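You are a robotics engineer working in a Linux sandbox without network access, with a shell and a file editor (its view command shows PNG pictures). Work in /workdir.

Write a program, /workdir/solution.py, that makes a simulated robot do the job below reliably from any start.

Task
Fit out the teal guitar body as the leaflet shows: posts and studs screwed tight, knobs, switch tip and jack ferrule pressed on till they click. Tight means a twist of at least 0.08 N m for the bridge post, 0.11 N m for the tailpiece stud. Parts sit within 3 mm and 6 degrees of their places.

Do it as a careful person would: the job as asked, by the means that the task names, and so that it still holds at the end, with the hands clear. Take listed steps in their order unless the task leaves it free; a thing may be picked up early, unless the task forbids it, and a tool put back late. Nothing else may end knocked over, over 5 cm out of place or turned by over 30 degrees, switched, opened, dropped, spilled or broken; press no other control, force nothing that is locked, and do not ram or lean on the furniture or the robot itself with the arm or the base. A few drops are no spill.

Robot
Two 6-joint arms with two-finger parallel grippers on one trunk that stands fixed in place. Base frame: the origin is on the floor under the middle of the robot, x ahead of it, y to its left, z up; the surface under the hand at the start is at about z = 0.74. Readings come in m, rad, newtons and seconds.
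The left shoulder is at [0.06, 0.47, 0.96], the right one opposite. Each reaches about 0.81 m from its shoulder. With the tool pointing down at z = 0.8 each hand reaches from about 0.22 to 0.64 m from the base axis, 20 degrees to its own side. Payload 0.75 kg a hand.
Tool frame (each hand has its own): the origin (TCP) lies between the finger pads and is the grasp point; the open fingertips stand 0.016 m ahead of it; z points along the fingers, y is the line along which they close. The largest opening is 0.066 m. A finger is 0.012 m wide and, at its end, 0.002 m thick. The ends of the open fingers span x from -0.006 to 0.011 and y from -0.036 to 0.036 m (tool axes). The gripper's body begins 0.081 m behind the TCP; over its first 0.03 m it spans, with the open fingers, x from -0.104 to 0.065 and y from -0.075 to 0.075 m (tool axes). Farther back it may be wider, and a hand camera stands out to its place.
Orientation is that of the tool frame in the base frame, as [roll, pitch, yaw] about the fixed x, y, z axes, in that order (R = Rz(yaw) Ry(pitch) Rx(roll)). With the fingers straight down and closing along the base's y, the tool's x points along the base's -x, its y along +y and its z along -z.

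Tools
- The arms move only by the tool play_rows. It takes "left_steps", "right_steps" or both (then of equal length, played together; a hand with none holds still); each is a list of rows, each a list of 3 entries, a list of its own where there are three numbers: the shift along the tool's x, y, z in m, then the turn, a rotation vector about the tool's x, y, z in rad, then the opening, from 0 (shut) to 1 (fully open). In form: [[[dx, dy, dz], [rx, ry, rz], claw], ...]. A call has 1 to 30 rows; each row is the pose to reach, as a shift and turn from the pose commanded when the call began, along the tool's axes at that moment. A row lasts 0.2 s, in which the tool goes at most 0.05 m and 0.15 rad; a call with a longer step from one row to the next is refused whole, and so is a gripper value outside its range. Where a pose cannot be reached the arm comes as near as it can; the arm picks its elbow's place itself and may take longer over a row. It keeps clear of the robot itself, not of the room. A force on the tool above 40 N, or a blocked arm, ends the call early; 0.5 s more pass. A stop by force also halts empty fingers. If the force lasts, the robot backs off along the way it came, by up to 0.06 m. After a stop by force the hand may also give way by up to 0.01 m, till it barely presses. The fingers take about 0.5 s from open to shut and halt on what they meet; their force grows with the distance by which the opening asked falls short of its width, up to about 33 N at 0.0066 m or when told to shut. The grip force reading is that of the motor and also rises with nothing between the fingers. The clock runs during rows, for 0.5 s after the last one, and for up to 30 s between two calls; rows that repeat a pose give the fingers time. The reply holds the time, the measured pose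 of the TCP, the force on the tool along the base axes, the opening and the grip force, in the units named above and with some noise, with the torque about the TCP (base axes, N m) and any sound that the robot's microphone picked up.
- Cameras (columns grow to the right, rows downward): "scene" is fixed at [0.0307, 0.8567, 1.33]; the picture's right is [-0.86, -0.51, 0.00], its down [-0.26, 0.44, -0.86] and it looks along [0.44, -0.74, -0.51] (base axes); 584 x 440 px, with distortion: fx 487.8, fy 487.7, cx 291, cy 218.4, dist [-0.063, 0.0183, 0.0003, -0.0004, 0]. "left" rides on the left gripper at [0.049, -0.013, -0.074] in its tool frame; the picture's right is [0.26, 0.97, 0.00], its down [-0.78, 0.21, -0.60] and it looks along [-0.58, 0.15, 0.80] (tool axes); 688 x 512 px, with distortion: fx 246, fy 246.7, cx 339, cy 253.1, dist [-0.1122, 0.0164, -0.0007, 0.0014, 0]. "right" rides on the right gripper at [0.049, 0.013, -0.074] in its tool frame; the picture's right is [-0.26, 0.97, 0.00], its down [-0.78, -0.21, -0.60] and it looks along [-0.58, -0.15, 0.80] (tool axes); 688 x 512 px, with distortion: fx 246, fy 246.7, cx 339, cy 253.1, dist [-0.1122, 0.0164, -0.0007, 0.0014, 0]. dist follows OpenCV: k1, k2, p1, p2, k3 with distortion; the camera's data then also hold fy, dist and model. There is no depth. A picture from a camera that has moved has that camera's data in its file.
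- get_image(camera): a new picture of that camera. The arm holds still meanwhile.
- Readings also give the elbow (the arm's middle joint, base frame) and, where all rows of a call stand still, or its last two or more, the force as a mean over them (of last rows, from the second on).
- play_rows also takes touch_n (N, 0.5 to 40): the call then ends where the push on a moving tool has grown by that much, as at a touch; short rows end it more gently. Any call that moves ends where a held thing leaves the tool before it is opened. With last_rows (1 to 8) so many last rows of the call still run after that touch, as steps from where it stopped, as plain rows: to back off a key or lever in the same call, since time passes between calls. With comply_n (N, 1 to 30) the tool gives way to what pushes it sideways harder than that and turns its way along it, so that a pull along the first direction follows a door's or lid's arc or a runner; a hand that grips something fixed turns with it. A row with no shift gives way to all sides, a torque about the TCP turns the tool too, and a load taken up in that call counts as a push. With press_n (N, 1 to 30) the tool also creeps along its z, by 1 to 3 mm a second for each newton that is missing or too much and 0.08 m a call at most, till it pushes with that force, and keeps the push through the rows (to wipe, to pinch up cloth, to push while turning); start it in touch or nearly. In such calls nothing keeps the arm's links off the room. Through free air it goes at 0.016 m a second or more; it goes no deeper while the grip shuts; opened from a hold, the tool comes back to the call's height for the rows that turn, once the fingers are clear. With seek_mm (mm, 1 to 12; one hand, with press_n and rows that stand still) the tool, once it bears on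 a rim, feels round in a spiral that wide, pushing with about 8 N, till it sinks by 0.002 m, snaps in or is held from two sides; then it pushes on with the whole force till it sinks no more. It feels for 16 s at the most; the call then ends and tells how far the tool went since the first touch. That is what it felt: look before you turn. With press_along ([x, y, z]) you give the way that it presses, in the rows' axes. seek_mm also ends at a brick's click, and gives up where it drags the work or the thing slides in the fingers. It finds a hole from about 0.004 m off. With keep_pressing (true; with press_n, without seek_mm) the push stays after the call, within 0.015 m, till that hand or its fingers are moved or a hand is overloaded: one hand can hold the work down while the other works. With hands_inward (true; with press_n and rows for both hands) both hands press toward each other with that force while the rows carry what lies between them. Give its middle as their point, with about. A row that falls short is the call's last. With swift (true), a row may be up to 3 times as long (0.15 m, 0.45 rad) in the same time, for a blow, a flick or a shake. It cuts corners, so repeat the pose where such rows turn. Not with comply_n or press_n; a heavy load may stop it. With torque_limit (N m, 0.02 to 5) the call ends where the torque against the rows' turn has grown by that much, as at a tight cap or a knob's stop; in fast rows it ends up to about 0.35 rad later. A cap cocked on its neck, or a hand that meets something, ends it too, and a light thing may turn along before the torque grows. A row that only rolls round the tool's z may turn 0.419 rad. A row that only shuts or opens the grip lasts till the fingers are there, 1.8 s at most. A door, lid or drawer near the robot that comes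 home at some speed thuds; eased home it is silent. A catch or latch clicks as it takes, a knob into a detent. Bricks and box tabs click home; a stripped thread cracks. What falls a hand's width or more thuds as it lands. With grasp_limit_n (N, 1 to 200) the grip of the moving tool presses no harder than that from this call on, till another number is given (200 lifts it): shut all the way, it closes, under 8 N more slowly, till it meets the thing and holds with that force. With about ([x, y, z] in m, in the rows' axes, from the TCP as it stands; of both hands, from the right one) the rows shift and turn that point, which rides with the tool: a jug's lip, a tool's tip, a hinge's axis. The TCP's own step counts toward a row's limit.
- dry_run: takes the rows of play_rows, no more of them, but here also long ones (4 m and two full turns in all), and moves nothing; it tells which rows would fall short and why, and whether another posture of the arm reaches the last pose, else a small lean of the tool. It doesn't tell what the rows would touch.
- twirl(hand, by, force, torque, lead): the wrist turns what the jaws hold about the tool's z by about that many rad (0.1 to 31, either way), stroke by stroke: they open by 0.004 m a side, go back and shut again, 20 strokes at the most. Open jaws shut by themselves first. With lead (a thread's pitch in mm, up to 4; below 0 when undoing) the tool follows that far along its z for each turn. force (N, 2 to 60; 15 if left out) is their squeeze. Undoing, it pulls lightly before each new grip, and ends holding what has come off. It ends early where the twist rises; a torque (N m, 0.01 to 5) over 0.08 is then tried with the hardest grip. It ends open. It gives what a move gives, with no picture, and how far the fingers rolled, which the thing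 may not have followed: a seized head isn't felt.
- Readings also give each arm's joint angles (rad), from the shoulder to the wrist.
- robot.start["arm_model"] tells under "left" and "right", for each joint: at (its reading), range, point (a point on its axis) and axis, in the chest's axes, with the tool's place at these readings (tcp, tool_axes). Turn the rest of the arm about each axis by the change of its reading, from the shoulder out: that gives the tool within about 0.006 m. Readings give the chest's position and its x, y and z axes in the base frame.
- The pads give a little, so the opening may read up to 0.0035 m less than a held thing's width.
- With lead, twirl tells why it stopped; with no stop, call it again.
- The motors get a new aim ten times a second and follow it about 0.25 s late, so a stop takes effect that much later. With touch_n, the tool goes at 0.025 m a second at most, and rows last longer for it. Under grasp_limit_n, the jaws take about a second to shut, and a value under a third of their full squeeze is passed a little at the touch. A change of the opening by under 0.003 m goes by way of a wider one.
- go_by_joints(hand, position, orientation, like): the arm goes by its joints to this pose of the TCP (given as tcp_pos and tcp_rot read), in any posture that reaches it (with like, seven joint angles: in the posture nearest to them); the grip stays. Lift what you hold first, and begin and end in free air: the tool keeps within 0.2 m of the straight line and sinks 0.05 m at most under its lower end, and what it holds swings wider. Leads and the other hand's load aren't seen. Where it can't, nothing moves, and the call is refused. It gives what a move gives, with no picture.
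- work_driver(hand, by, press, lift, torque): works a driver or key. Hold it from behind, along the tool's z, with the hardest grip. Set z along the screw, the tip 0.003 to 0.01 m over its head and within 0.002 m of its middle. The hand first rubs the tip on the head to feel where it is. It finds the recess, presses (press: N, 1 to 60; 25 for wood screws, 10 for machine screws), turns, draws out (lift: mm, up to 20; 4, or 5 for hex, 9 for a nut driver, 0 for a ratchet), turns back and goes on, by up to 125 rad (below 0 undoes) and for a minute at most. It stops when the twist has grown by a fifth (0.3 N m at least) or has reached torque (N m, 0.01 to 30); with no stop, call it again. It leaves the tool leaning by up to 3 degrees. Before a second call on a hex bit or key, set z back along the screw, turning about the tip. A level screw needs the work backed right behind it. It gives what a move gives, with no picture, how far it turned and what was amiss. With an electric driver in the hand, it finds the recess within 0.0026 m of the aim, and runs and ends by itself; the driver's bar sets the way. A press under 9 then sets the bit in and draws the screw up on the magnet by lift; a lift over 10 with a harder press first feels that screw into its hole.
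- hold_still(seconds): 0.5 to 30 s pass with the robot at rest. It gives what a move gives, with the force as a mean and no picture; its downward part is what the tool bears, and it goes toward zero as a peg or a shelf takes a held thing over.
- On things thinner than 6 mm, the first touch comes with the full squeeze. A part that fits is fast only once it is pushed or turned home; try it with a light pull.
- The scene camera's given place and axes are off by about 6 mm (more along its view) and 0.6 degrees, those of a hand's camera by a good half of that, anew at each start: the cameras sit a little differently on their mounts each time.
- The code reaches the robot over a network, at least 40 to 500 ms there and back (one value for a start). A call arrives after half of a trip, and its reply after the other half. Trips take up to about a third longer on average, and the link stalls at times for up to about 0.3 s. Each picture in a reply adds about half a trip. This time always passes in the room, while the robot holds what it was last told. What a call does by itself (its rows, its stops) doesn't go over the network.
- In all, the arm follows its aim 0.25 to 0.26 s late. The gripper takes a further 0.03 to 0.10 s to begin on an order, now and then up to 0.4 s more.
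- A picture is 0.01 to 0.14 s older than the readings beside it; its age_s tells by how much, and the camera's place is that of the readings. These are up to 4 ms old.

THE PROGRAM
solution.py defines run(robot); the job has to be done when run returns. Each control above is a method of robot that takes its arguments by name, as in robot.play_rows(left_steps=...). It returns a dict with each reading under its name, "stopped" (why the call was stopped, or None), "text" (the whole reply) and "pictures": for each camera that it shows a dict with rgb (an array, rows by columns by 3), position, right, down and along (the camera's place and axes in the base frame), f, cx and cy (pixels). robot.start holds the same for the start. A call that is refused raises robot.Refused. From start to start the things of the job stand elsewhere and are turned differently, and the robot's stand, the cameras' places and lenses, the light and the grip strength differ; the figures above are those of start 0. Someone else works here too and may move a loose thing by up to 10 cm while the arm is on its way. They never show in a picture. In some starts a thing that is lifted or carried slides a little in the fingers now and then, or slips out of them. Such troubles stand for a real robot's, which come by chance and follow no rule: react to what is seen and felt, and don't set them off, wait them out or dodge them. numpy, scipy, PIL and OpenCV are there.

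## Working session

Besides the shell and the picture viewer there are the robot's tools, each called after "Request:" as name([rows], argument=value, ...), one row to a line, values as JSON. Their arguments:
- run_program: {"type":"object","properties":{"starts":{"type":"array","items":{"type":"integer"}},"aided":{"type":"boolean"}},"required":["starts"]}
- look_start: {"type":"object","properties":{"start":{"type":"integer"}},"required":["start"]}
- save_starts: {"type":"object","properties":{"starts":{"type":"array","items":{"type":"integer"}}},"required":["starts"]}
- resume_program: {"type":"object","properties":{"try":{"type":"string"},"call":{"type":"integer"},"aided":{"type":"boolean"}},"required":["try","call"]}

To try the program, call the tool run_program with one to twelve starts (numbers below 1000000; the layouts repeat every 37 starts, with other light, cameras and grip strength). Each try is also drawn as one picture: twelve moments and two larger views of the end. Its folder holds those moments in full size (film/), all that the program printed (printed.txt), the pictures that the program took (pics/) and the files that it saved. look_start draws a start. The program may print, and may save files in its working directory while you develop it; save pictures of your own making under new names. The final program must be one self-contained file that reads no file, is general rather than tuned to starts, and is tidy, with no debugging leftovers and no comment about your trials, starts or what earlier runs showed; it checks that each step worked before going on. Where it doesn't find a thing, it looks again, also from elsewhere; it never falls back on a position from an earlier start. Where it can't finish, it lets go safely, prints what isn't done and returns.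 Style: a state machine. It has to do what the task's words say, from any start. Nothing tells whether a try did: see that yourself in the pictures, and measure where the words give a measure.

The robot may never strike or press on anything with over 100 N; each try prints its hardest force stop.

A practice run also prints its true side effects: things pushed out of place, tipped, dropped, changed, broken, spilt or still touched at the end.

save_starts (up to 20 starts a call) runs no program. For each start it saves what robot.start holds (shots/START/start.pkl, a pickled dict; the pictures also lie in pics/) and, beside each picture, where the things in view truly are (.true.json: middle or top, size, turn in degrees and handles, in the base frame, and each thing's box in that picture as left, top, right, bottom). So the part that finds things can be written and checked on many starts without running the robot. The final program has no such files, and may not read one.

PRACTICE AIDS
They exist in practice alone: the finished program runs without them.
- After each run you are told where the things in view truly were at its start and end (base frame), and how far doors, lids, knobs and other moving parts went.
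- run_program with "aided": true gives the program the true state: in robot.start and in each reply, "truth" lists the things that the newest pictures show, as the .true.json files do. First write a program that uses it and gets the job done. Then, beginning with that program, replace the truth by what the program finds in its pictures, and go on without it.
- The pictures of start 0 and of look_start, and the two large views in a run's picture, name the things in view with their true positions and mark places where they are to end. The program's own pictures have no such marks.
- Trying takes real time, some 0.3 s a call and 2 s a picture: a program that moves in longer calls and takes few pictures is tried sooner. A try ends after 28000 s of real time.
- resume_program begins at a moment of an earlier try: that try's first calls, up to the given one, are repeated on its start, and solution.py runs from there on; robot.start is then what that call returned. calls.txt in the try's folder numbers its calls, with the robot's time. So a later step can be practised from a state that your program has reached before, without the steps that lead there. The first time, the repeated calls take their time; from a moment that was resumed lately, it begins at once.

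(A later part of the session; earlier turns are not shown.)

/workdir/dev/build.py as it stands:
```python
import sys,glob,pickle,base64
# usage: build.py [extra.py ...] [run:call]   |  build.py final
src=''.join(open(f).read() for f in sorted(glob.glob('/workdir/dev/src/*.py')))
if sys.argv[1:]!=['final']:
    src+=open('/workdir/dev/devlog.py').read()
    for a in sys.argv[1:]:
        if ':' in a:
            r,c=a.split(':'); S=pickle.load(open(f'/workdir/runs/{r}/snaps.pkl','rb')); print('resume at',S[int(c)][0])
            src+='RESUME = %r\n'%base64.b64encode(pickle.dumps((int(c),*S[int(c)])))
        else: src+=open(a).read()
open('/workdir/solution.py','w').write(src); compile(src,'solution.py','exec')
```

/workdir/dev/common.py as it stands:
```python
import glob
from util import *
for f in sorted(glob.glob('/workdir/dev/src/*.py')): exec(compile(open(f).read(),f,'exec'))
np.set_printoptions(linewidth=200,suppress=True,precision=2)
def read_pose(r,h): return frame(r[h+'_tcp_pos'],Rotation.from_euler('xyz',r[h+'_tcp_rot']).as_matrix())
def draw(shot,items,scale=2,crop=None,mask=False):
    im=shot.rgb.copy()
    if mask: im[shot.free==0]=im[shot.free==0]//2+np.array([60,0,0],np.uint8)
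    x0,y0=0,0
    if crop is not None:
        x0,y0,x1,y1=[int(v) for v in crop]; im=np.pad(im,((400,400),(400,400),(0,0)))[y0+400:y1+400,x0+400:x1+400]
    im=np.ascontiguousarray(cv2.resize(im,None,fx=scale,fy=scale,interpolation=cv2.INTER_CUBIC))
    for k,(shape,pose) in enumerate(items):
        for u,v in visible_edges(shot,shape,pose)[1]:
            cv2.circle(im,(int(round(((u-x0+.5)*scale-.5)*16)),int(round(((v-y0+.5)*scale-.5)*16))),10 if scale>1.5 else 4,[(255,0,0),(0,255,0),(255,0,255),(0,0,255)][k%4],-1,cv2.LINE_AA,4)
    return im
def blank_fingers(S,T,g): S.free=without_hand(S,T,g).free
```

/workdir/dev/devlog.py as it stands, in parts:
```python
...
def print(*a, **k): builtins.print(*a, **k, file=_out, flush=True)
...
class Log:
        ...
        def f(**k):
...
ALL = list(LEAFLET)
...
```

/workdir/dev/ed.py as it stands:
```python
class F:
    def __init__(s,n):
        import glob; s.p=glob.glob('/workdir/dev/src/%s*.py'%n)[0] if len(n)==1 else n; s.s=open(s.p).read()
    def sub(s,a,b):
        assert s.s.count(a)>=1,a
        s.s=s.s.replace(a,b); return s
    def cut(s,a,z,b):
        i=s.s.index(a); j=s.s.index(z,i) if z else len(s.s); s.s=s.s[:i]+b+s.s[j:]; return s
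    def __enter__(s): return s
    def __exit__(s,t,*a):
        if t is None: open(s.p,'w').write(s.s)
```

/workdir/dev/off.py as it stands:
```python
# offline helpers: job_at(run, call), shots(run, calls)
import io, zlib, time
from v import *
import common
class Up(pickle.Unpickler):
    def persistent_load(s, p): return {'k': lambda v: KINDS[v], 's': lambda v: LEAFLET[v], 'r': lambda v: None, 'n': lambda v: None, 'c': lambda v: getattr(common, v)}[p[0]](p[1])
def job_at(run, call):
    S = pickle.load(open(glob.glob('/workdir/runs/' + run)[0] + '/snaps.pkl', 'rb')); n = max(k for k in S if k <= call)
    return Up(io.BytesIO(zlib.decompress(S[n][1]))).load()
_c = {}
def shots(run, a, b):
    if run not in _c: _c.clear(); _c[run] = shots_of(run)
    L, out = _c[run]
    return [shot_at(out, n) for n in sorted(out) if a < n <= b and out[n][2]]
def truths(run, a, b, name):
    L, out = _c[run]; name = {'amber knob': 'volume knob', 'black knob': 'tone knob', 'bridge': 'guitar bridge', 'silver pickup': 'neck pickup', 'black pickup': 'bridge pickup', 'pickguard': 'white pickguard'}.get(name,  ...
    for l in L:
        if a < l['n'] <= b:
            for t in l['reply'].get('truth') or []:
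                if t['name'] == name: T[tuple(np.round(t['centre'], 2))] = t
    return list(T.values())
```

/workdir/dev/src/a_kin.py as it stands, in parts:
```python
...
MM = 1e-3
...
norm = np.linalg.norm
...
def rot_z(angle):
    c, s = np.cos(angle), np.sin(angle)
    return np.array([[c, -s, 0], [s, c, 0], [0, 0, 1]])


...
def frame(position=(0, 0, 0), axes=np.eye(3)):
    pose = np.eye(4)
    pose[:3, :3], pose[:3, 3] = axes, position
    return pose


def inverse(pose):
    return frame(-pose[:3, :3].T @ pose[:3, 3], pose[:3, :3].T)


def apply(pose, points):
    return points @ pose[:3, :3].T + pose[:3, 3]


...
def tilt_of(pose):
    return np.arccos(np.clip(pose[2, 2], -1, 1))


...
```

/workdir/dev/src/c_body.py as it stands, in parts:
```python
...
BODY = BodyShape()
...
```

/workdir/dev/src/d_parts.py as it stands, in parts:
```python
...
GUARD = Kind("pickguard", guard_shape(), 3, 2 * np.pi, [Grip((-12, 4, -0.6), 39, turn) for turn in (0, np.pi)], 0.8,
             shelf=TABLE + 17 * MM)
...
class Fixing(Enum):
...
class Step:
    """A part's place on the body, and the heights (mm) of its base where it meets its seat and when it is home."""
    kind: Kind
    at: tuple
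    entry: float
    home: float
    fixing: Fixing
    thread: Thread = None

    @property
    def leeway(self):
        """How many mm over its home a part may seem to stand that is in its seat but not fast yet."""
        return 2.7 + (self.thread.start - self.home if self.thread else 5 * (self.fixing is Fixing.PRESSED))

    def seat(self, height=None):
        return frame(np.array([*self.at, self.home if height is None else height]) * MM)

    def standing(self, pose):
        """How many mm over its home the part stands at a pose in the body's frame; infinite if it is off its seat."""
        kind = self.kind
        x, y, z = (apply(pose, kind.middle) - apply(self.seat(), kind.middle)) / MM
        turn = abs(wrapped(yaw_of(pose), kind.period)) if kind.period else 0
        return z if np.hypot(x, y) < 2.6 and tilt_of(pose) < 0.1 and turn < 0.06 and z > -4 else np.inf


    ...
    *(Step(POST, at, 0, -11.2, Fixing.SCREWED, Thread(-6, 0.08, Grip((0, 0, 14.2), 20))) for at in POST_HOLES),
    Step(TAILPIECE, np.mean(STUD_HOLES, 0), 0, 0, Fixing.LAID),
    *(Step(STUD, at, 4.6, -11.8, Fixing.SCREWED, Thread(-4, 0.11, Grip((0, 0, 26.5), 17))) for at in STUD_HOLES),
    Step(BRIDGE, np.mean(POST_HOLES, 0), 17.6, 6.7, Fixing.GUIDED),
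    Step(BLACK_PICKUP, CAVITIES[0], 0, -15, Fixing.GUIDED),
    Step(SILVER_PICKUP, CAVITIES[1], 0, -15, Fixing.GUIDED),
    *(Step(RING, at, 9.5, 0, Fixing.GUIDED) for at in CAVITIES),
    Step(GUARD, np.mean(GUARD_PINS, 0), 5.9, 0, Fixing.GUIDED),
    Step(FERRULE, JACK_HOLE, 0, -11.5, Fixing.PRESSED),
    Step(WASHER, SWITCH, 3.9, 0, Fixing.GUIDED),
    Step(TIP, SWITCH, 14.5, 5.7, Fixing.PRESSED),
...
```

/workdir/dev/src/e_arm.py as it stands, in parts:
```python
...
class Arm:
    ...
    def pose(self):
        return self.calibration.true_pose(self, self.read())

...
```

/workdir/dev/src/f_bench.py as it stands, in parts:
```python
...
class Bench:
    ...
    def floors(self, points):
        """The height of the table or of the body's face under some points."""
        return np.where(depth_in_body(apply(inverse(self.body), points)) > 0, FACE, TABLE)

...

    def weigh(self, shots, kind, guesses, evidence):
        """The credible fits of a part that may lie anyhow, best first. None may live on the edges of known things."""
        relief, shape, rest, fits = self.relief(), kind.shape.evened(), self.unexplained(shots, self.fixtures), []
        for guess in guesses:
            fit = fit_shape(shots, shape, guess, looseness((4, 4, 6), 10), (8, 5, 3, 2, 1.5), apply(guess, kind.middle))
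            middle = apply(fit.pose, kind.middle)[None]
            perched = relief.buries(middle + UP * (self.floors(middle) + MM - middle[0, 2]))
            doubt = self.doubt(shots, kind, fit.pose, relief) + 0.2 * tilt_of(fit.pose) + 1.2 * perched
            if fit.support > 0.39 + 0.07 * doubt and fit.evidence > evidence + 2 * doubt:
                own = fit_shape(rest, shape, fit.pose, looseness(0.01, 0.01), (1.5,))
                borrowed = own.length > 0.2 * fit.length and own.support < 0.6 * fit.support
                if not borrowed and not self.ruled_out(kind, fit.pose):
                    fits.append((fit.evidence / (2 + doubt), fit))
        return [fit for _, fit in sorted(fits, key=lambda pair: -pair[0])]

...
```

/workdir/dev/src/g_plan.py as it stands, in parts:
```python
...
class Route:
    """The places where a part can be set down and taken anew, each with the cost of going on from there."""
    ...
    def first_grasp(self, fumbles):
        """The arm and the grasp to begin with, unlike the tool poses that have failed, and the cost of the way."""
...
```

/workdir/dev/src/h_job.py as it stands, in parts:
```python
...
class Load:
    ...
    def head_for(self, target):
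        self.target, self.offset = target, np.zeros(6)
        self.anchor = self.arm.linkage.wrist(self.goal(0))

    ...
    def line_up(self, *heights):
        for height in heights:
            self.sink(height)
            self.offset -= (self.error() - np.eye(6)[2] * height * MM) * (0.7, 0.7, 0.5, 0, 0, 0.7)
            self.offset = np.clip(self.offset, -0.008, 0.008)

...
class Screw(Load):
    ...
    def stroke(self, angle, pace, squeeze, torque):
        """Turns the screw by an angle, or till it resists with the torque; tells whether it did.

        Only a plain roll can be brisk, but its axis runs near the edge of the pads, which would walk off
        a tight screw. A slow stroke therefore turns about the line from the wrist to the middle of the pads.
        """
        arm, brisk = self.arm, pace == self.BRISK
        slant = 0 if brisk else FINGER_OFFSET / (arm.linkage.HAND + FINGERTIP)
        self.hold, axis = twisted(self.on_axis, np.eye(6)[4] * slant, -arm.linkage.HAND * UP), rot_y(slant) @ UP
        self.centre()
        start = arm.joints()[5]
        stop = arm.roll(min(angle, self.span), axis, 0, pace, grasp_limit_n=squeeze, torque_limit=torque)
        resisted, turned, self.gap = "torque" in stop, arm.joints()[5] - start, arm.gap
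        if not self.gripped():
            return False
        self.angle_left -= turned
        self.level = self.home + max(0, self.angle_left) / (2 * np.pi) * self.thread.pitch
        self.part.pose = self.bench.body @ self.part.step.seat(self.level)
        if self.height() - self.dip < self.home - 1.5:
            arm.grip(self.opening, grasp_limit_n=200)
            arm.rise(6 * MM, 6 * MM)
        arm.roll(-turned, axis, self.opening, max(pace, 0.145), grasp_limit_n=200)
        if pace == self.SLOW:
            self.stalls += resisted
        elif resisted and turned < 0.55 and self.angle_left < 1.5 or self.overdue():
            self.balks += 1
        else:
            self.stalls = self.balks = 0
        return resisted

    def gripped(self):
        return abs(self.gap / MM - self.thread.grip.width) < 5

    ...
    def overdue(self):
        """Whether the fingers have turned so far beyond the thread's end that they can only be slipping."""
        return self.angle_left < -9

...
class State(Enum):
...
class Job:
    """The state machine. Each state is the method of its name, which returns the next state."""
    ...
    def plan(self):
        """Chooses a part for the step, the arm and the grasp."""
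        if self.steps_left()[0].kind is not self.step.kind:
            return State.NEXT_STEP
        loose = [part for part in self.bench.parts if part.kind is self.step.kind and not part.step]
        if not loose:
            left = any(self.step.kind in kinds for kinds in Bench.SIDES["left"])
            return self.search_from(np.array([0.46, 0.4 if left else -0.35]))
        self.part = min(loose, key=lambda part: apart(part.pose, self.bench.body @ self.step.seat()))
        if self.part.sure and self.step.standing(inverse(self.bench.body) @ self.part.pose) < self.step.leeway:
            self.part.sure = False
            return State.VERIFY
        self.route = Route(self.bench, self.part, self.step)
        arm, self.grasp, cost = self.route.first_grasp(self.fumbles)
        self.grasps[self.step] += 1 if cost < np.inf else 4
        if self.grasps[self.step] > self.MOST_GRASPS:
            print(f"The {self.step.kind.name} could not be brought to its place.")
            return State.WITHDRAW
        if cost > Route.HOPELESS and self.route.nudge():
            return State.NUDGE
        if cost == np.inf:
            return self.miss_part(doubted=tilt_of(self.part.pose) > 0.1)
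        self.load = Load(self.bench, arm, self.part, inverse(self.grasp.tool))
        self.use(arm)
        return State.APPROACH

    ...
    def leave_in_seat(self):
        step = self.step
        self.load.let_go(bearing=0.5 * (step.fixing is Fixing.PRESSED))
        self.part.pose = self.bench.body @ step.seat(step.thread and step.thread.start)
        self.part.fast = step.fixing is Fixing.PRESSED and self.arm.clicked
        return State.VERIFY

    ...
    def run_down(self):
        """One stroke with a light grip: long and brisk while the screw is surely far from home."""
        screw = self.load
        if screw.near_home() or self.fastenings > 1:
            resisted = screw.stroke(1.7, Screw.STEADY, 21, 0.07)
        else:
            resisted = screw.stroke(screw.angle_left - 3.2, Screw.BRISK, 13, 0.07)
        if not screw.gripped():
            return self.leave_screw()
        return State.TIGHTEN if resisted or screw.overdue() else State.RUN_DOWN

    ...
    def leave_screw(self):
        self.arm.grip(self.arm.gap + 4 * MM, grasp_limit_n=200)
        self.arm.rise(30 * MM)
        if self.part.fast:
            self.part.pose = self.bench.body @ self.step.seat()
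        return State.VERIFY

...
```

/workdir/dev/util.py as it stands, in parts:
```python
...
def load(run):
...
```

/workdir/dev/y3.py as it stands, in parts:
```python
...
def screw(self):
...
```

```bash
cd /workdir/dev; cat > e90.py <<'E'
from ed import *
with F('f') as f:
    f.sub('''    def weigh(self, shots''','''    def sunk(self, point):
        """Whether a point lies deep in the table, or deep in the body where that has no hollow."""
        place = apply(inverse(self.body), point)
        hollow = any((np.clip(place, each.min(0), each.max(0)) == place)[:2].all() for each in BODY.hollows)
        return self.floors(point[None])[0] - point[2] > 7 * MM and not hollow

    def weigh(self, shots''')
    f.sub('''            doubt = self.doubt(shots, kind, fit.pose, relief) + 0.2 * tilt_of(fit.pose) + 1.2 * perched
''','''            oddness = 0.2 * tilt_of(fit.pose) + 1.2 * max(perched, self.sunk(fit.pose[:3, 3]))
            doubt = self.doubt(shots, kind, fit.pose, relief) + oddness
''')
with F('d') as f:
    f.sub('''    thread: Thread = None

''','''    thread: Thread = None
    blur: float = 2.7       # how many mm too high it may look when it is home

''')
    f.sub("return 2.7 + (self.thread","return self.blur + (self.thread")
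    f.sub("0, 0, Fixing.LAID)","0, 0, Fixing.LAID, blur=2)")
    f.sub("17.6, 6.7, Fixing.GUIDED)","17.6, 6.7, Fixing.GUIDED, blur=1.7)")
    f.sub("9.5, 0, Fixing.GUIDED)","9.5, 0, Fixing.GUIDED, blur=2)")
    f.sub("5.9, 0, Fixing.GUIDED)","5.9, 0, Fixing.GUIDED, blur=0.8)")
    f.sub("3.9, 0, Fixing.GUIDED)","3.9, 0, Fixing.GUIDED, blur=1.8)")
with F('h') as f:
    f.sub("elif resisted and turned < 0.55 and self.angle_left < 1.5 or self.overdue():","elif resisted and (turned < 0.55 and self.angle_left < 1.5 or self.overdue()):")
    f.sub('''        """Whether the fingers have turned so far beyond the thread's end that they can only be slipping."""''','''        """Whether the fingers have turned so far beyond the thread's end that they slip, or the screw spins idly."""''')
    f.sub('''        if not screw.gripped():
            return self.leave_screw()
        return State.TIGHTEN if resisted or screw.overdue() else State.RUN_DOWN''','''        if not screw.gripped() or screw.overdue() and not resisted:
            return self.leave_screw()
        return State.TIGHTEN if resisted else State.RUN_DOWN''')
    f.cut('''        if self.part.sure and self.step.standing(''','''        if cost > Route.HOPELESS and self.route.nudge''','''        self.grasps[self.step] += 1
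        if self.grasps[self.step] > self.MOST_GRASPS:
            print(f"The {self.step.kind.name} could not be brought to its place.")
            return State.WITHDRAW
        if self.part.sure and self.step.standing(inverse(self.bench.body) @ self.part.pose) < self.step.leeway:
            self.part.sure = False
            return State.VERIFY
        self.route = Route(self.bench, self.part, self.step)
        arm, self.grasp, cost = self.route.first_grasp(self.fumbles)
        self.grasps[self.step] += 3 * (cost == np.inf)
''')
E
PYTHONPATH=. python3 e90.py; python3 build.py; grep -n "solution\|src" common.py | head -3; python3 t24.py 034_start142:418,431,471,484
```

```text
3:for f in sorted(glob.glob('/workdir/dev/src/*.py')): exec(compile(open(f).read(),f,'exec'))
034_start142 418 SEARCH tailpiece stud 
   old e8/0.77(423,-299,740)t1 e7/0.70(423,-298,757)t177 e4/0.51(423,-296,751)t41 yaw -67 tilt 180 foot 740 
   new e7/0.70(423,-298,757)t177 e8/0.77(423,-299,740)t1
034_start142 431 SCRUTINISE tailpiece stud 
   old e10/0.72(423,-299,741)t1 e10/0.67(423,-299,755)t179 yaw -67 tilt 180 foot 740 
   new e10/0.67(423,-299,755)t179 e10/0.72(423,-299,741)t1
034_start142 471 SEARCH tailpiece stud 
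   old e9/0.71(374,3,784)t1 e9/0.65(374,2,800)t177 yaw -41 tilt 180 foot 784 
   new e9/0.65(374,2,800)t177 e9/0.71(374,3,784)t1
034_start142 484 SCRUTINISE tailpiece stud 
   old e9/0.68(374,2,784)t0 e9/0.63(374,2,800)t178 yaw -41 tilt 180 foot 784 
   new e9/0.63(374,2,800)t178 e9/0.68(374,2,784)t0
```

```bash
cd /workdir/dev; cat > y27.py <<'E'
_sv = Job.survey
def survey(self):
    r = _sv(self)
    T = [t for l in LOG.L for t in l['reply'].get('truth') or [] if t['name'] == 'neck pickup'][0]['centre']
    keep = [2, 3, 4] if norm(np.array(T[:2]) - (.733, -.289)) < .02 else [8, 9, 10]
    _left = Job.steps_left
    Job.steps_left = lambda s: [x for x in _left(s) if ALL.index(x) in keep]
    return r
Job.survey = survey
_ins = Job.insert
DONE = []
def insert(self):
    if self.step.kind is not GUARD or DONE: return _ins(self)
    DONE.append(1); load = self.load; u = LOG.last['time'] * 7.7 % 1; a = LOG.last['time'] * 13.1
    load.head_for(load.target @ frame((.002 * np.cos(a), .002 * np.sin(a), 0), rot_z(0.03 * (u - .5)))); print('   inject', a % 6.283, u)
    load.line_up(11, 8, 6, 5.2)
    return self.leave_in_seat()
Job.insert = insert
Job.reach_screw = lambda s: State.WITHDRAW
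_se = Job.search
Job.search = lambda s: State.WITHDRAW if LOG.last['time'] > 750 else _se(s)
E
python3 build.py y27.py; (nice -n 19 python3 t24.py $(ls /workdir/runs | grep -E "^(025|027|028|031|034)") > /tmp/t24.out 2>&1 &)
```

```text
(no output)
```

Request:
run_program(starts=[142,31,141,30,26], aided=true)

```text
start 142: the program ran to its end; ended at 544 s after 288 calls; force stops 2, the hardest at 40 N; side effects: none; picture: runs/035_start142/film.png
truly, at the start (base frame, m): neck pickup middle [0.733, -0.289, 0.752], turned 33.0 degrees; pickup ring middle [0.44, -0.424, 0.744], turned 10.0 degrees; bridge pickup middle [0.331, -0.327, 0.752], turned -83.0 degrees; pickup ring middle [0.339, -0.251, 0.744], turned -111.0 degrees; guitar bridge middle [0.338, -0.414, 0.746], turned 164.0 degrees; tailpiece middle [0.685, -0.442, 0.746], turned -133.0 degrees; white pickguard middle [0.528, 0.36, 0.758], turned -100.0 degrees; switch washer middle [0.464, 0.428, 0.757], turned -100.0 degrees; bridge post middle [0.449, -0.336, 0.75], turned -159.0 degrees; tailpiece stud middle [0.497, -0.227, 0.755], turned -169.0 degrees; bridge post middle [0.426, -0.247, 0.754], turned 124.0 degrees; tailpiece stud middle [0.421, -0.298, 0.755], turned -67.0 degrees; volume knob middle [0.617, 0.528, 0.747], turned 3.0 degrees; volume knob middle [0.617, 0.295, 0.747], turned 71.0 degrees; tone knob middle [0.319, 0.425, 0.747], turned 77.0 degrees; tone knob middle [0.475, 0.542, 0.747], turned -176.0 degrees
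truly, at the end (base frame, m): neck pickup middle [0.733, -0.289, 0.752], turned 33.0 degrees; pickup ring middle [0.44, -0.424, 0.744], turned 10.0 degrees; bridge pickup middle [0.331, -0.327, 0.752], turned -83.0 degrees; pickup ring middle [0.339, -0.251, 0.744], turned -111.0 degrees; guitar bridge middle [0.338, -0.414, 0.746], turned 164.0 degrees; tailpiece middle [0.462, 0.126, 0.79], turned 91.0 degrees; white pickguard middle [0.528, 0.36, 0.758], turned -100.0 degrees; switch washer middle [0.464, 0.428, 0.757], turned -100.0 degrees; bridge post middle [0.444, -0.347, 0.75], turned 159.0 degrees; tailpiece stud middle [0.504, 0.126, 0.796], turned -81.0 degrees; bridge post middle [0.426, -0.247, 0.754], turned 124.0 degrees; volume knob middle [0.617, 0.528, 0.747], turned 3.0 degrees; volume knob middle [0.617, 0.295, 0.747], turned 71.0 degrees; tone knob middle [0.319, 0.425, 0.747], turned 77.0 degrees; tone knob middle [0.475, 0.542, 0.747], turned -176.0 degrees; switch tip middle [0.624, 0.411, 0.749], turned 146.0 degrees
calls 288 pics 57 sim 544 wall 685 cpu 177 mem 287 left [3, 4]

start 31: the program ran to its end; ended at 428 s after 236 calls; force stops 0; side effects: none; picture: runs/035_start31/film.png
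truly, at the start (base frame, m): neck pickup middle [0.733, -0.288, 0.752], turned 33.0 degrees; pickup ring middle [0.44, -0.424, 0.744], turned 10.0 degrees; bridge pickup middle [0.331, -0.327, 0.752], turned -83.0 degrees; pickup ring middle [0.339, -0.251, 0.744], turned -111.0 degrees; guitar bridge middle [0.338, -0.414, 0.746], turned 164.0 degrees; tailpiece middle [0.685, -0.441, 0.746], turned -132.0 degrees; white pickguard middle [0.528, 0.361, 0.758], turned -100.0 degrees; switch washer middle [0.464, 0.428, 0.757], turned -100.0 degrees; bridge post middle [0.449, -0.336, 0.75], turned -159.0 degrees; tailpiece stud middle [0.497, -0.227, 0.755], turned -169.0 degrees; bridge post middle [0.426, -0.247, 0.754], turned 124.0 degrees; tailpiece stud middle [0.421, -0.297, 0.755], turned -67.0 degrees; volume knob middle [0.616, 0.528, 0.747], turned 3.0 degrees; volume knob middle [0.617, 0.296, 0.747], turned 71.0 degrees; tone knob middle [0.318, 0.425, 0.747], turned 77.0 degrees; tone knob middle [0.475, 0.543, 0.747], turned -176.0 degrees
truly, at the end (base frame, m): neck pickup middle [0.733, -0.288, 0.752], turned 33.0 degrees; pickup ring middle [0.44, -0.424, 0.744], turned 10.0 degrees; bridge pickup middle [0.331, -0.327, 0.752], turned -83.0 degrees; pickup ring middle [0.339, -0.251, 0.744], turned -111.0 degrees; guitar bridge middle [0.338, -0.414, 0.746], turned 164.0 degrees; tailpiece middle [0.462, 0.126, 0.79], turned 90.0 degrees; white pickguard middle [0.528, 0.361, 0.758], turned -100.0 degrees; switch washer middle [0.464, 0.428, 0.757], turned -100.0 degrees; bridge post middle [0.441, -0.34, 0.75], turned -165.0 degrees; tailpiece stud middle [0.504, 0.126, 0.796], turned -77.0 degrees; bridge post middle [0.426, -0.247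, 0.754], turned 124.0 degrees; tailpiece stud middle [0.422, 0.126, 0.796], turned -46.0 degrees; volume knob middle [0.616, 0.528, 0.747], turned 3.0 degrees; volume knob middle [0.617, 0.296, 0.747], turned 71.0 degrees; tone knob middle [0.318, 0.425, 0.747], turned 77.0 degrees; tone knob middle [0.475, 0.543, 0.747], turned -176.0 degrees
calls 236 pics 47 sim 428 wall 581 cpu 141 mem 289 left [3, 4]

start 141: the program ran to its end; ended at 280 s after 150 calls; force stops 0; side effects: none; picture: runs/035_start141/film.png
truly, at the start (base frame, m): neck pickup middle [0.312, -0.242, 0.752], turned -89.0 degrees; pickup ring middle [0.425, -0.475, 0.744], turned 147.0 degrees; bridge pickup middle [0.359, -0.315, 0.752], turned -126.0 degrees; pickup ring middle [0.472, -0.304, 0.744], turned 93.0 degrees; guitar bridge middle [0.344, -0.426, 0.746], turned 18.0 degrees; tailpiece middle [0.704, -0.223, 0.746], turned -114.0 degrees; white pickguard middle [0.58, 0.406, 0.758], turned -89.0 degrees; switch washer middle [0.504, 0.46, 0.757], turned -89.0 degrees; bridge post middle [0.469, -0.332, 0.754], turned -121.0 degrees; tailpiece stud middle [0.287, -0.322, 0.755], turned -8.0 degrees; bridge post middle [0.696, -0.301, 0.754], turned -132.0 degrees; tailpiece stud middle [0.461, -0.224, 0.755], turned 127.0 degrees; volume knob middle [0.429, 0.407, 0.747], turned -47.0 degrees; volume knob middle [0.443, 0.295, 0.747], turned 73.0 degrees; tone knob middle [0.345, 0.475, 0.747], turned 179.0 degrees; tone knob middle [0.3, 0.319, 0.747], turned 98.0 degrees
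truly, at the end (base frame, m): neck pickup middle [0.312, -0.242, 0.752], turned -89.0 degrees; pickup ring middle [0.464, -0.06, 0.788], turned 89.0 degrees; bridge pickup middle [0.359, -0.315, 0.752], turned -126.0 degrees; pickup ring middle [0.464, 0.025, 0.788], turned -90.0 degrees; guitar bridge middle [0.344, -0.426, 0.746], turned 18.0 degrees; tailpiece middle [0.704, -0.223, 0.746], turned -114.0 degrees; white pickguard middle [0.39, -0.028, 0.785], turned -90.0 degrees; switch washer middle [0.504, 0.46, 0.757], turned -89.0 degrees; bridge post middle [0.473, -0.336, 0.75], turned -154.0 degrees; tailpiece stud middle [0.287, -0.322, 0.755], turned -8.0 degrees; bridge post middle [0.696, -0.301, 0.754], turned -132.0 degrees; volume knob middle [0.429, 0.407, 0.747], turned -47.0 degrees; volume knob middle [0.443, 0.295, 0.747], turned 73.0 degrees; tone knob middle [0.345, 0.475, 0.747], turned 179.0 degrees; tone knob middle [0.3, 0.319, 0.747], turned 98.0 degrees; switch tip middle [0.284, 0.266, 0.749], turned -170.0 degrees
calls 150 pics 30 sim 280 wall 379 cpu 87 mem 290 left []

start 30: the program ran to its end; ended at 381 s after 166 calls; force stops 0; side effects: none; picture: runs/035_start30/film.png
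truly, at the start (base frame, m): neck pickup middle [0.312, -0.242, 0.752], turned -89.0 degrees; pickup ring middle [0.425, -0.475, 0.744], turned 147.0 degrees; bridge pickup middle [0.359, -0.315, 0.752], turned -127.0 degrees; pickup ring middle [0.472, -0.304, 0.744], turned 93.0 degrees; guitar bridge middle [0.344, -0.426, 0.746], turned 18.0 degrees; tailpiece middle [0.704, -0.223, 0.746], turned -114.0 degrees; white pickguard middle [0.58, 0.406, 0.758], turned -89.0 degrees; switch washer middle [0.504, 0.46, 0.757], turned -89.0 degrees; bridge post middle [0.469, -0.332, 0.754], turned -121.0 degrees; tailpiece stud middle [0.287, -0.323, 0.755], turned -8.0 degrees; bridge post middle [0.696, -0.301, 0.754], turned -132.0 degrees; tailpiece stud middle [0.461, -0.224, 0.755], turned 127.0 degrees; volume knob middle [0.429, 0.407, 0.747], turned -47.0 degrees; volume knob middle [0.443, 0.295, 0.747], turned 73.0 degrees; tone knob middle [0.345, 0.475, 0.747], turned 179.0 degrees; tone knob middle [0.3, 0.319, 0.747], turned 98.0 degrees
truly, at the end (base frame, m): neck pickup middle [0.312, -0.242, 0.752], turned -89.0 degrees; pickup ring middle [0.464, -0.06, 0.788], turned 90.0 degrees; bridge pickup middle [0.359, -0.315, 0.752], turned -127.0 degrees; pickup ring middle [0.463, 0.025, 0.788], turned -90.0 degrees; guitar bridge middle [0.344, -0.426, 0.746], turned 18.0 degrees; tailpiece middle [0.704, -0.223, 0.746], turned -114.0 degrees; white pickguard middle [0.39, -0.028, 0.785], turned -90.0 degrees; switch washer middle [0.504, 0.46, 0.757], turned -89.0 degrees; bridge post middle [0.469, -0.352, 0.75], turned 130.0 degrees; tailpiece stud middle [0.287, -0.323, 0.755], turned -8.0 degrees; bridge post middle [0.696, -0.301, 0.754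], turned -132.0 degrees; tailpiece stud middle [0.461, -0.224, 0.755], turned 127.0 degrees; volume knob middle [0.429, 0.407, 0.747], turned -47.0 degrees; tone knob middle [0.345, 0.475, 0.747], turned 179.0 degrees; trim board middle [0.545, 0.406, 0.751], turned -89.0 degrees; stud block middle [0.573, -0.315, 0.749], turned -90.0 degrees
calls 166 pics 38 sim 380 wall 533 cpu 139 mem 287 left []

start 26: the program ran to its end; ended at 444 s after 228 calls; force stops 0; side effects: none; picture: runs/035_start26/film.png
truly, at the start (base frame, m): neck pickup middle [0.517, -0.449, 0.752], turned -179.0 degrees; pickup ring middle [0.644, -0.21, 0.744], turned 74.0 degrees; bridge pickup middle [0.322, -0.341, 0.752], turned -2.0 degrees; pickup ring middle [0.344, -0.446, 0.744], turned -58.0 degrees; guitar bridge middle [0.254, -0.304, 0.746], turned -5.0 degrees; tailpiece middle [0.313, -0.222, 0.746], turned 155.0 degrees; white pickguard middle [0.523, 0.425, 0.758], turned -90.0 degrees; switch washer middle [0.448, 0.48, 0.757], turned -90.0 degrees; bridge post middle [0.384, -0.25, 0.754], turned -93.0 degrees; tailpiece stud middle [0.428, -0.326, 0.755], turned -176.0 degrees; bridge post middle [0.449, -0.383, 0.754], turned -7.0 degrees; tailpiece stud middle [0.6, -0.372, 0.755], turned -99.0 degrees; volume knob middle [0.376, 0.417, 0.747], turned -49.0 degrees; volume knob middle [0.337, 0.567, 0.747], turned 157.0 degrees; tone knob middle [0.248, 0.34, 0.747], turned -140.0 degrees; tone knob middle [0.313, 0.347, 0.747], turned 84.0 degrees
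truly, at the end (base frame, m): neck pickup middle [0.517, -0.449, 0.752], turned -179.0 degrees; pickup ring middle [0.421, 0.076, 0.788], turned 88.0 degrees; bridge pickup middle [0.322, -0.341, 0.752], turned -2.0 degrees; pickup ring middle [0.421, -0.011, 0.788], turned 88.0 degrees; guitar bridge middle [0.254, -0.304, 0.746], turned -5.0 degrees; tailpiece middle [0.313, -0.222, 0.746], turned 155.0 degrees; white pickguard middle [0.34, 0.022, 0.785], turned -90.0 degrees; switch washer middle [0.448, 0.48, 0.757], turned -90.0 degrees; bridge post middle [0.384, -0.25, 0.754], turned -93.0 degrees; tailpiece stud middle [0.428, -0.326, 0.755], turned -176.0 degrees; bridge post middle [0.449, -0.383, 0.754], turned -7.0 degrees; tailpiece stud middle [0.6, -0.372, 0.755], turned -99.0 degrees; volume knob middle [0.376, 0.417, 0.747], turned -49.0 degrees; volume knob middle [0.337, 0.567, 0.747], turned 157.0 degrees; tone knob middle [0.248, 0.34, 0.747], turned -140.0 degrees; tone knob middle [0.313, 0.347, 0.747], turned 84.0 degrees
calls 228 pics 47 sim 444 wall 643 cpu 194 mem 289 left []
```

```bash
cd /workdir/dev; python3 s.py 035 | cut -c1-460; cat /tmp/t24.out | cut -c1-150; pgrep -f t24.py; for s in 141 30 26; do echo == $s; awk '/inject/,0' /workdir/runs/035_start$s/out.txt | grep -v "cal#\|sink\|travel\|settled" | cut -c1-150 | head -42; done
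```

```text
== 035_start141
survey body [462.5 79.7 785. -89.7]
8 #46 R16> I V86,86,
9 #68 R4> I V85,85,
10 #86 L8> I @@ V53,77,34,78,57,76, R8~> I V73,73, W | calls 150 pics 30 sim 280 wall 379 cpu 87 mem 290 left []
== 035_start142
survey -post -stud body [467.7 77.1 785. -90.1]
2 #46 R16f D L4> I V78,78,
3 #87 R4ff D L0>> I V76,76,
4 #130 S#130 SC:e10/0.69t179=t180 R136(c42.2)t91 D {F40#176} {F40#178} S#182 SC:e11/0.69t87=t90 R48(c20.8)t3t6 D S#237 SC:e9/0.61t86=t90 R48>(cal1.8) I V78,80,
3 #286 R W | calls 288 pics 57 sim 544 wall 685 cpu 177 mem 287 left [3, 4]
== 035_start26
survey body [416.5 122.5 785. -90.6]
8 #46 R28>> I V82,82,
9 #66 R4> I V81,81,
10 #84 L4> I @@ V77,77,78,78,77,77, L4 S#123 SC:e24/0.77t13=t13 L0(c12.3)~f {SLIP#171} S#172 SC:e25/0.79t1=t0 L4> I V73,74, W | calls 228 pics 47 sim 444 wall 643 cpu 194 mem 289 left []
== 035_start30
survey -pickup body [461.9 79.5 785. -89.7]
8 #46 R16> I V80,80,
9 #65 R4>(cal1.7) I V83,83,
10 #83 L4> I @@ V71,71,71,71,73,73, S#115 SC:e27/0.83t3=t3 L8>> I V75,76, W | calls 166 pics 38 sim 380 wall 533 cpu 139 mem 287 left []
== 035_start31
survey -post -stud body [468. 77.1 785. -90.1]
2 #46 R16f D L4> I V81,81,
3 #90 R4f D L0>> I V80,78,
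4 #129 S#129 SC:e9/0.66t177=t180 R136(c42.1)t91t89 D S#183 SC:e10/0.65t87=t90 R48> I V77,81,
3 #234 R W | calls 236 pics 47 sim 428 wall 581 cpu 141 mem 289 left [3, 4]
025_start38 484 SCRUTINISE tailpiece stud 
   old e12/0.51(459,126,790)t11 e10/0.46(459,127,791)t20 e8/0.44(460,126,787)t168 yaw 91 tilt 0 foot 784 
   new 
025_start48 349 SCRUTINISE tailpiece stud 
   old e13/0.51(458,174,790)t7 e10/0.45(458,173,791)t19 yaw 90 tilt 0 foot 784 
   new 
025_start48 521 SCRUTINISE tailpiece stud 
   old e10/0.44(458,173,790)t13 e9/0.43(458,174,789)t15 yaw 90 tilt 0 foot 784 
   new 
025_start56 463 SCRUTINISE tailpiece stud 
   old e11/0.47(464,72,790)t12 e9/0.42(465,74,792)t33 yaw -89 tilt 0 foot 784 
   new 
027_start74 225 SCRUTINISE tailpiece 
   old e10/0.48(552,-286,748)t92  
   new 
027_start74 431 SCRUTINISE tailpiece 
   old e10/0.46(551,-297,749)t92  
   new 
027_start74 567 SCRUTINISE tailpiece 
   old e9/0.45(551,-353,750)t93  
   new 
027_start87 492 SCRUTINISE tailpiece stud 
   old e12/0.50(457,127,790)t12 e10/0.47(457,125,791)t19 yaw -89 tilt 0 foot 784 
   new 
027_start87 739 SCRUTINISE tailpiece stud 
   old e10/0.47(458,127,789)t16 e8/0.43(458,126,790)t11 e9/0.46(459,127,788)t170 yaw -89 tilt 0 foot 784 
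   new 
028_start112 316 SCRUTINISE tailpiece stud 
   old e11/0.47(459,129,790)t10 e10/0.47(459,130,790)t15 yaw 92 tilt 0 foot 784 
   new 
034_start135 390 SCRUTINISE tailpiece stud 
   old e12/0.49(463,123,790)t2 yaw 90 tilt 0 foot 784 
   new 
034_start138 345 SCRUTINISE tailpiece stud 
   old e14/0.54(460,127,791)t3 e8/0.44(461,127,787)t169 yaw 91 tilt 0 foot 784 
   new 
034_start142 431 SCRUTINISE tailpiece stud 
   old e10/0.72(423,-299,741)t1 e10/0.67(423,-299,755)t179 yaw -67 tilt 180 foot 740 
   new e10/0.67(423,-299,755)t179 e10/0.72(423,-299,741)t1
034_start142 484 SCRUTINISE tailpiece stud 
   old e9/0.68(374,2,784)t0 e9/0.63(374,2,800)t178 yaw -41 tilt 180 foot 784 
   new e9/0.63(374,2,800)t178 e9/0.68(374,2,784)t0
== 141
   inject 2.6589999999998453 0.5
 VERIFY #108 t213
   fit#110 0.53 [ 2.7  0.7 -1.5  1.7  1.   0.6]
   fit#110 0.77 [ 2.1  0.5  5.9  0.  13.6  0.2]
   fit#114 0.34 [ 1.9  0.8  1.  -0.7  0.8 -0.2]
   fit#114 0.78 [ 2.   0.6  6.   0.1 13.9  0.1]
   fit#118 0.57 [ 2.4  0.7  4.  -0.3  9.8  0.2]
   fit#118 0.76 [ 2.1  0.7  6.2  0.3 14.1  0.2]
 PLAN #118 t225
   plan right cost 1.5 gcost 0.0 lean 8 seats 1 [-15.2   4.    0.1] places 78 width 39
 APPROACH #120 t236
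   fit#122 0.86 [-0.5  0.  -0.4 -0.2 -0.8  0.2]
 TAKE #122 t241
    gap 38.2 8.2
    gap 37.8 31.3
 CARRY #137 t260
   dest 1 [391.  -25.5 784.9] tilt 0 lean 9 cost 0.6 stretch 0.542
   fit#139 0.75 [ 0.1 -0.2  0.7  0.2 -1.2 -0. ]
   inspect True [ 0.3 -0.5 -0.8  0.3 -0.3  0.8]
 INSERT #139 t263
    stir[5.9 3.2 1.1 1. ] [-0.1 -0.4  1.8  0.2] F [2 2 2]
    stir[ 1.8 -0.3  1.1  2.5] [-0.5 -0.2 -1.   0. ] F [-2 -2  4]
 VERIFY #146 t274
   fit#148 0.73 [-0.6 -0.7 -0.4  0.  -0.4 -0. ]
   fit#148 0.73 [-0.6 -0.7 -0.4  0.1 -0.7 -0. ]
 WITHDRAW #148 t275
calls 150 pics 30 sim 280 wall 379 cpu 87 mem 290 left []
== 30
   inject 2.933999999999971 0.7799999999999727
 VERIFY #105 t242
   fit#107 0.71 [ 1.6 -0.6  3.2 -3.6  0.7  1. ]
   fit#107 0.71 [ 1.6 -0.4  3.5 -3.6  2.5  0.9]
   fit#111 0.71 [ 1.5 -0.5  3.8 -3.2  1.2  0.8]
   fit#111 0.71 [ 1.5 -0.5  3.8 -3.2  1.3  0.8]
   fit#115 0.73 [ 1.5 -0.4  3.8 -3.1  1.4  0.9]
   fit#115 0.73 [ 1.5 -0.4  3.8 -3.2  1.6  0.9]
 SEARCH #115 t257
   weigh#132 e23/0.84(392,-25,790)t3 e15/0.91(439,-25,792)t177 e13/0.81(439,-10,787)t170 yaw -89 tilt 3 foot 784
 SCRUTINISE #132 t282
   weigh#145 e27/0.83(392,-25,790)t3 e19/0.97(438,-22,795)t175 yaw -89 tilt 3 foot 784
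 PLAN #145 t330
   plan left cost 0.4 gcost 0.0 lean 8 seats 1 [-8.8  4.   0.1] places 78 width 39
 APPROACH #145 t330
   fit#147 0.70 [-0.1 -0.6  0.3 -3.3  0.8 -0. ]
 TAKE #147 t347
    gap 39.0 8.5
    gap 38.5 29.4
 CARRY #152 t355
   dest 1 [390.7 -25.5 785. ] tilt 0 lean 8 cost 0.2 stretch 0.570
   fit#154 0.65 [-0.9  0.5  2.6 -3.4  0.2 -1.2]
   inspect True [-1.3  0.2 -2.6  0.3 -3.9  0. ]
   dest 1 [390.7 -25.5 785. ] tilt 0 lean 4 cost 0.2 stretch 0.580
   fit#156 0.67 [ 0. -0.  0.  0.  0.  0.]
   inspect True [-0.  -0.  -0.1 -0.   0.1 -0. ]
 INSERT #156 t362
    stir[5.9 3.2 1.1 1. ] [-0.3 -0.2  2.2 -0.4] F [-4  6  4]
 VERIFY #162 t373
   fit#164 0.75 [ 0.2 -0.4 -1.2 -0.6  1.  -0.1]
   fit#164 0.76 [ 0.2 -0.4 -1.1 -0.4  2.2 -0.1]
 WITHDRAW #164 t375
calls 166 pics 38 sim 380 wall 533 cpu 139 mem 287 left []
== 26
   inject 5.687999999999835 0.33999999999991815
 VERIFY #104 t202
   fit#106 0.77 [-0.9 -2.7  6.6 -0.5  0.4 -0.1]
   fit#106 0.77 [-0.9 -2.8  6.6 -0.4  0.7 -0.1]
   fit#110 0.78 [-0.9 -2.7  6.7 -0.4  0.5 -0.1]
   fit#110 0.78 [-0.9 -2.7  6.7 -0.4  0.7 -0.1]
   fit#114 0.77 [-1.  -2.5  6.8 -0.2  1.3 -0.1]
   fit#114 0.77 [-1.  -2.6  6.8 -0.1  1.6 -0.1]
 PLAN #114 t214
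   plan left cost 0.2 gcost 0.0 lean 4 seats 1 [-10.4   4.   -0.3] places 78 width 39
 APPROACH #114 t214
   fit#116 0.80 [-0.1  0.1 -0.  -0.5  0.2 -0. ]
 TAKE #116 t228
    gap 32.9 7.3
 SEARCH #123 t241
   weigh#140 e23/0.77(350,15,791)t12 e16/0.85(397,17,791)t175 e14/0.79(396,-4,785)t169 yaw -92 tilt 13 foot 784
 SCRUTINISE #140 t259
   weigh#153 e24/0.77(350,15,791)t13 e17/0.89(397,17,791)t175 e16/0.88(396,-4,785)t169 yaw -92 tilt 13 foot 784
 PLAN #153 t303
   plan left cost 12.3 gcost 4.0 lean 0 seats 0 [-12.   4.   0.] places 78 width 39
 APPROACH #153 t303
   fit#155 0.73 [-0.1  0.1 -0.9 -1.1  0.   0.3]
 TAKE #155 t319
    gap 38.8 9.1
    gap 38.1 31.3
 CARRY #170 t336
   dest 0 [478.2 204.  785. ] tilt 0 lean 1 cost 0.0 stretch 0.485
   !#171 play_rows: stopped in row 13 (left hand): the held thing left the tool;M
 SEARCH #172 t341
   weigh#189 e24/0.86(386,71,794)t0 e15/0.87(431,83,790)t163 e15/0.86(427,95,789)t161 yaw -70 tilt 0 foot 792
 SCRUTINISE #189 t357
   weigh#202 e25/0.79(386,71,794)t1 e18/0.94(431,85,796)t178 e17/0.88(426,95,789)t161 yaw -70 tilt 0 foot 792
 PLAN #202 t401
   plan left cost 0.2 gcost 0.0 lean 4 seats 1 [-10.4   4.   -0.3] places 78 width 39
 APPROACH #202 t401
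   fit#204 0.79 [ 0.2  0.1 -0.3 -0.7  0.1 -0. ]
 TAKE #204 t414
    gap 38.8 7.0
    gap 38.1 31.9
 CARRY #215 t426
   dest 1 [342.5  18.2 784.9] tilt 0 lean 4 cost 0.1 stretch 0.519
   fit#217 0.73 [-0.3 -1.8  0.9 -2.   0.6 -0.6]
```

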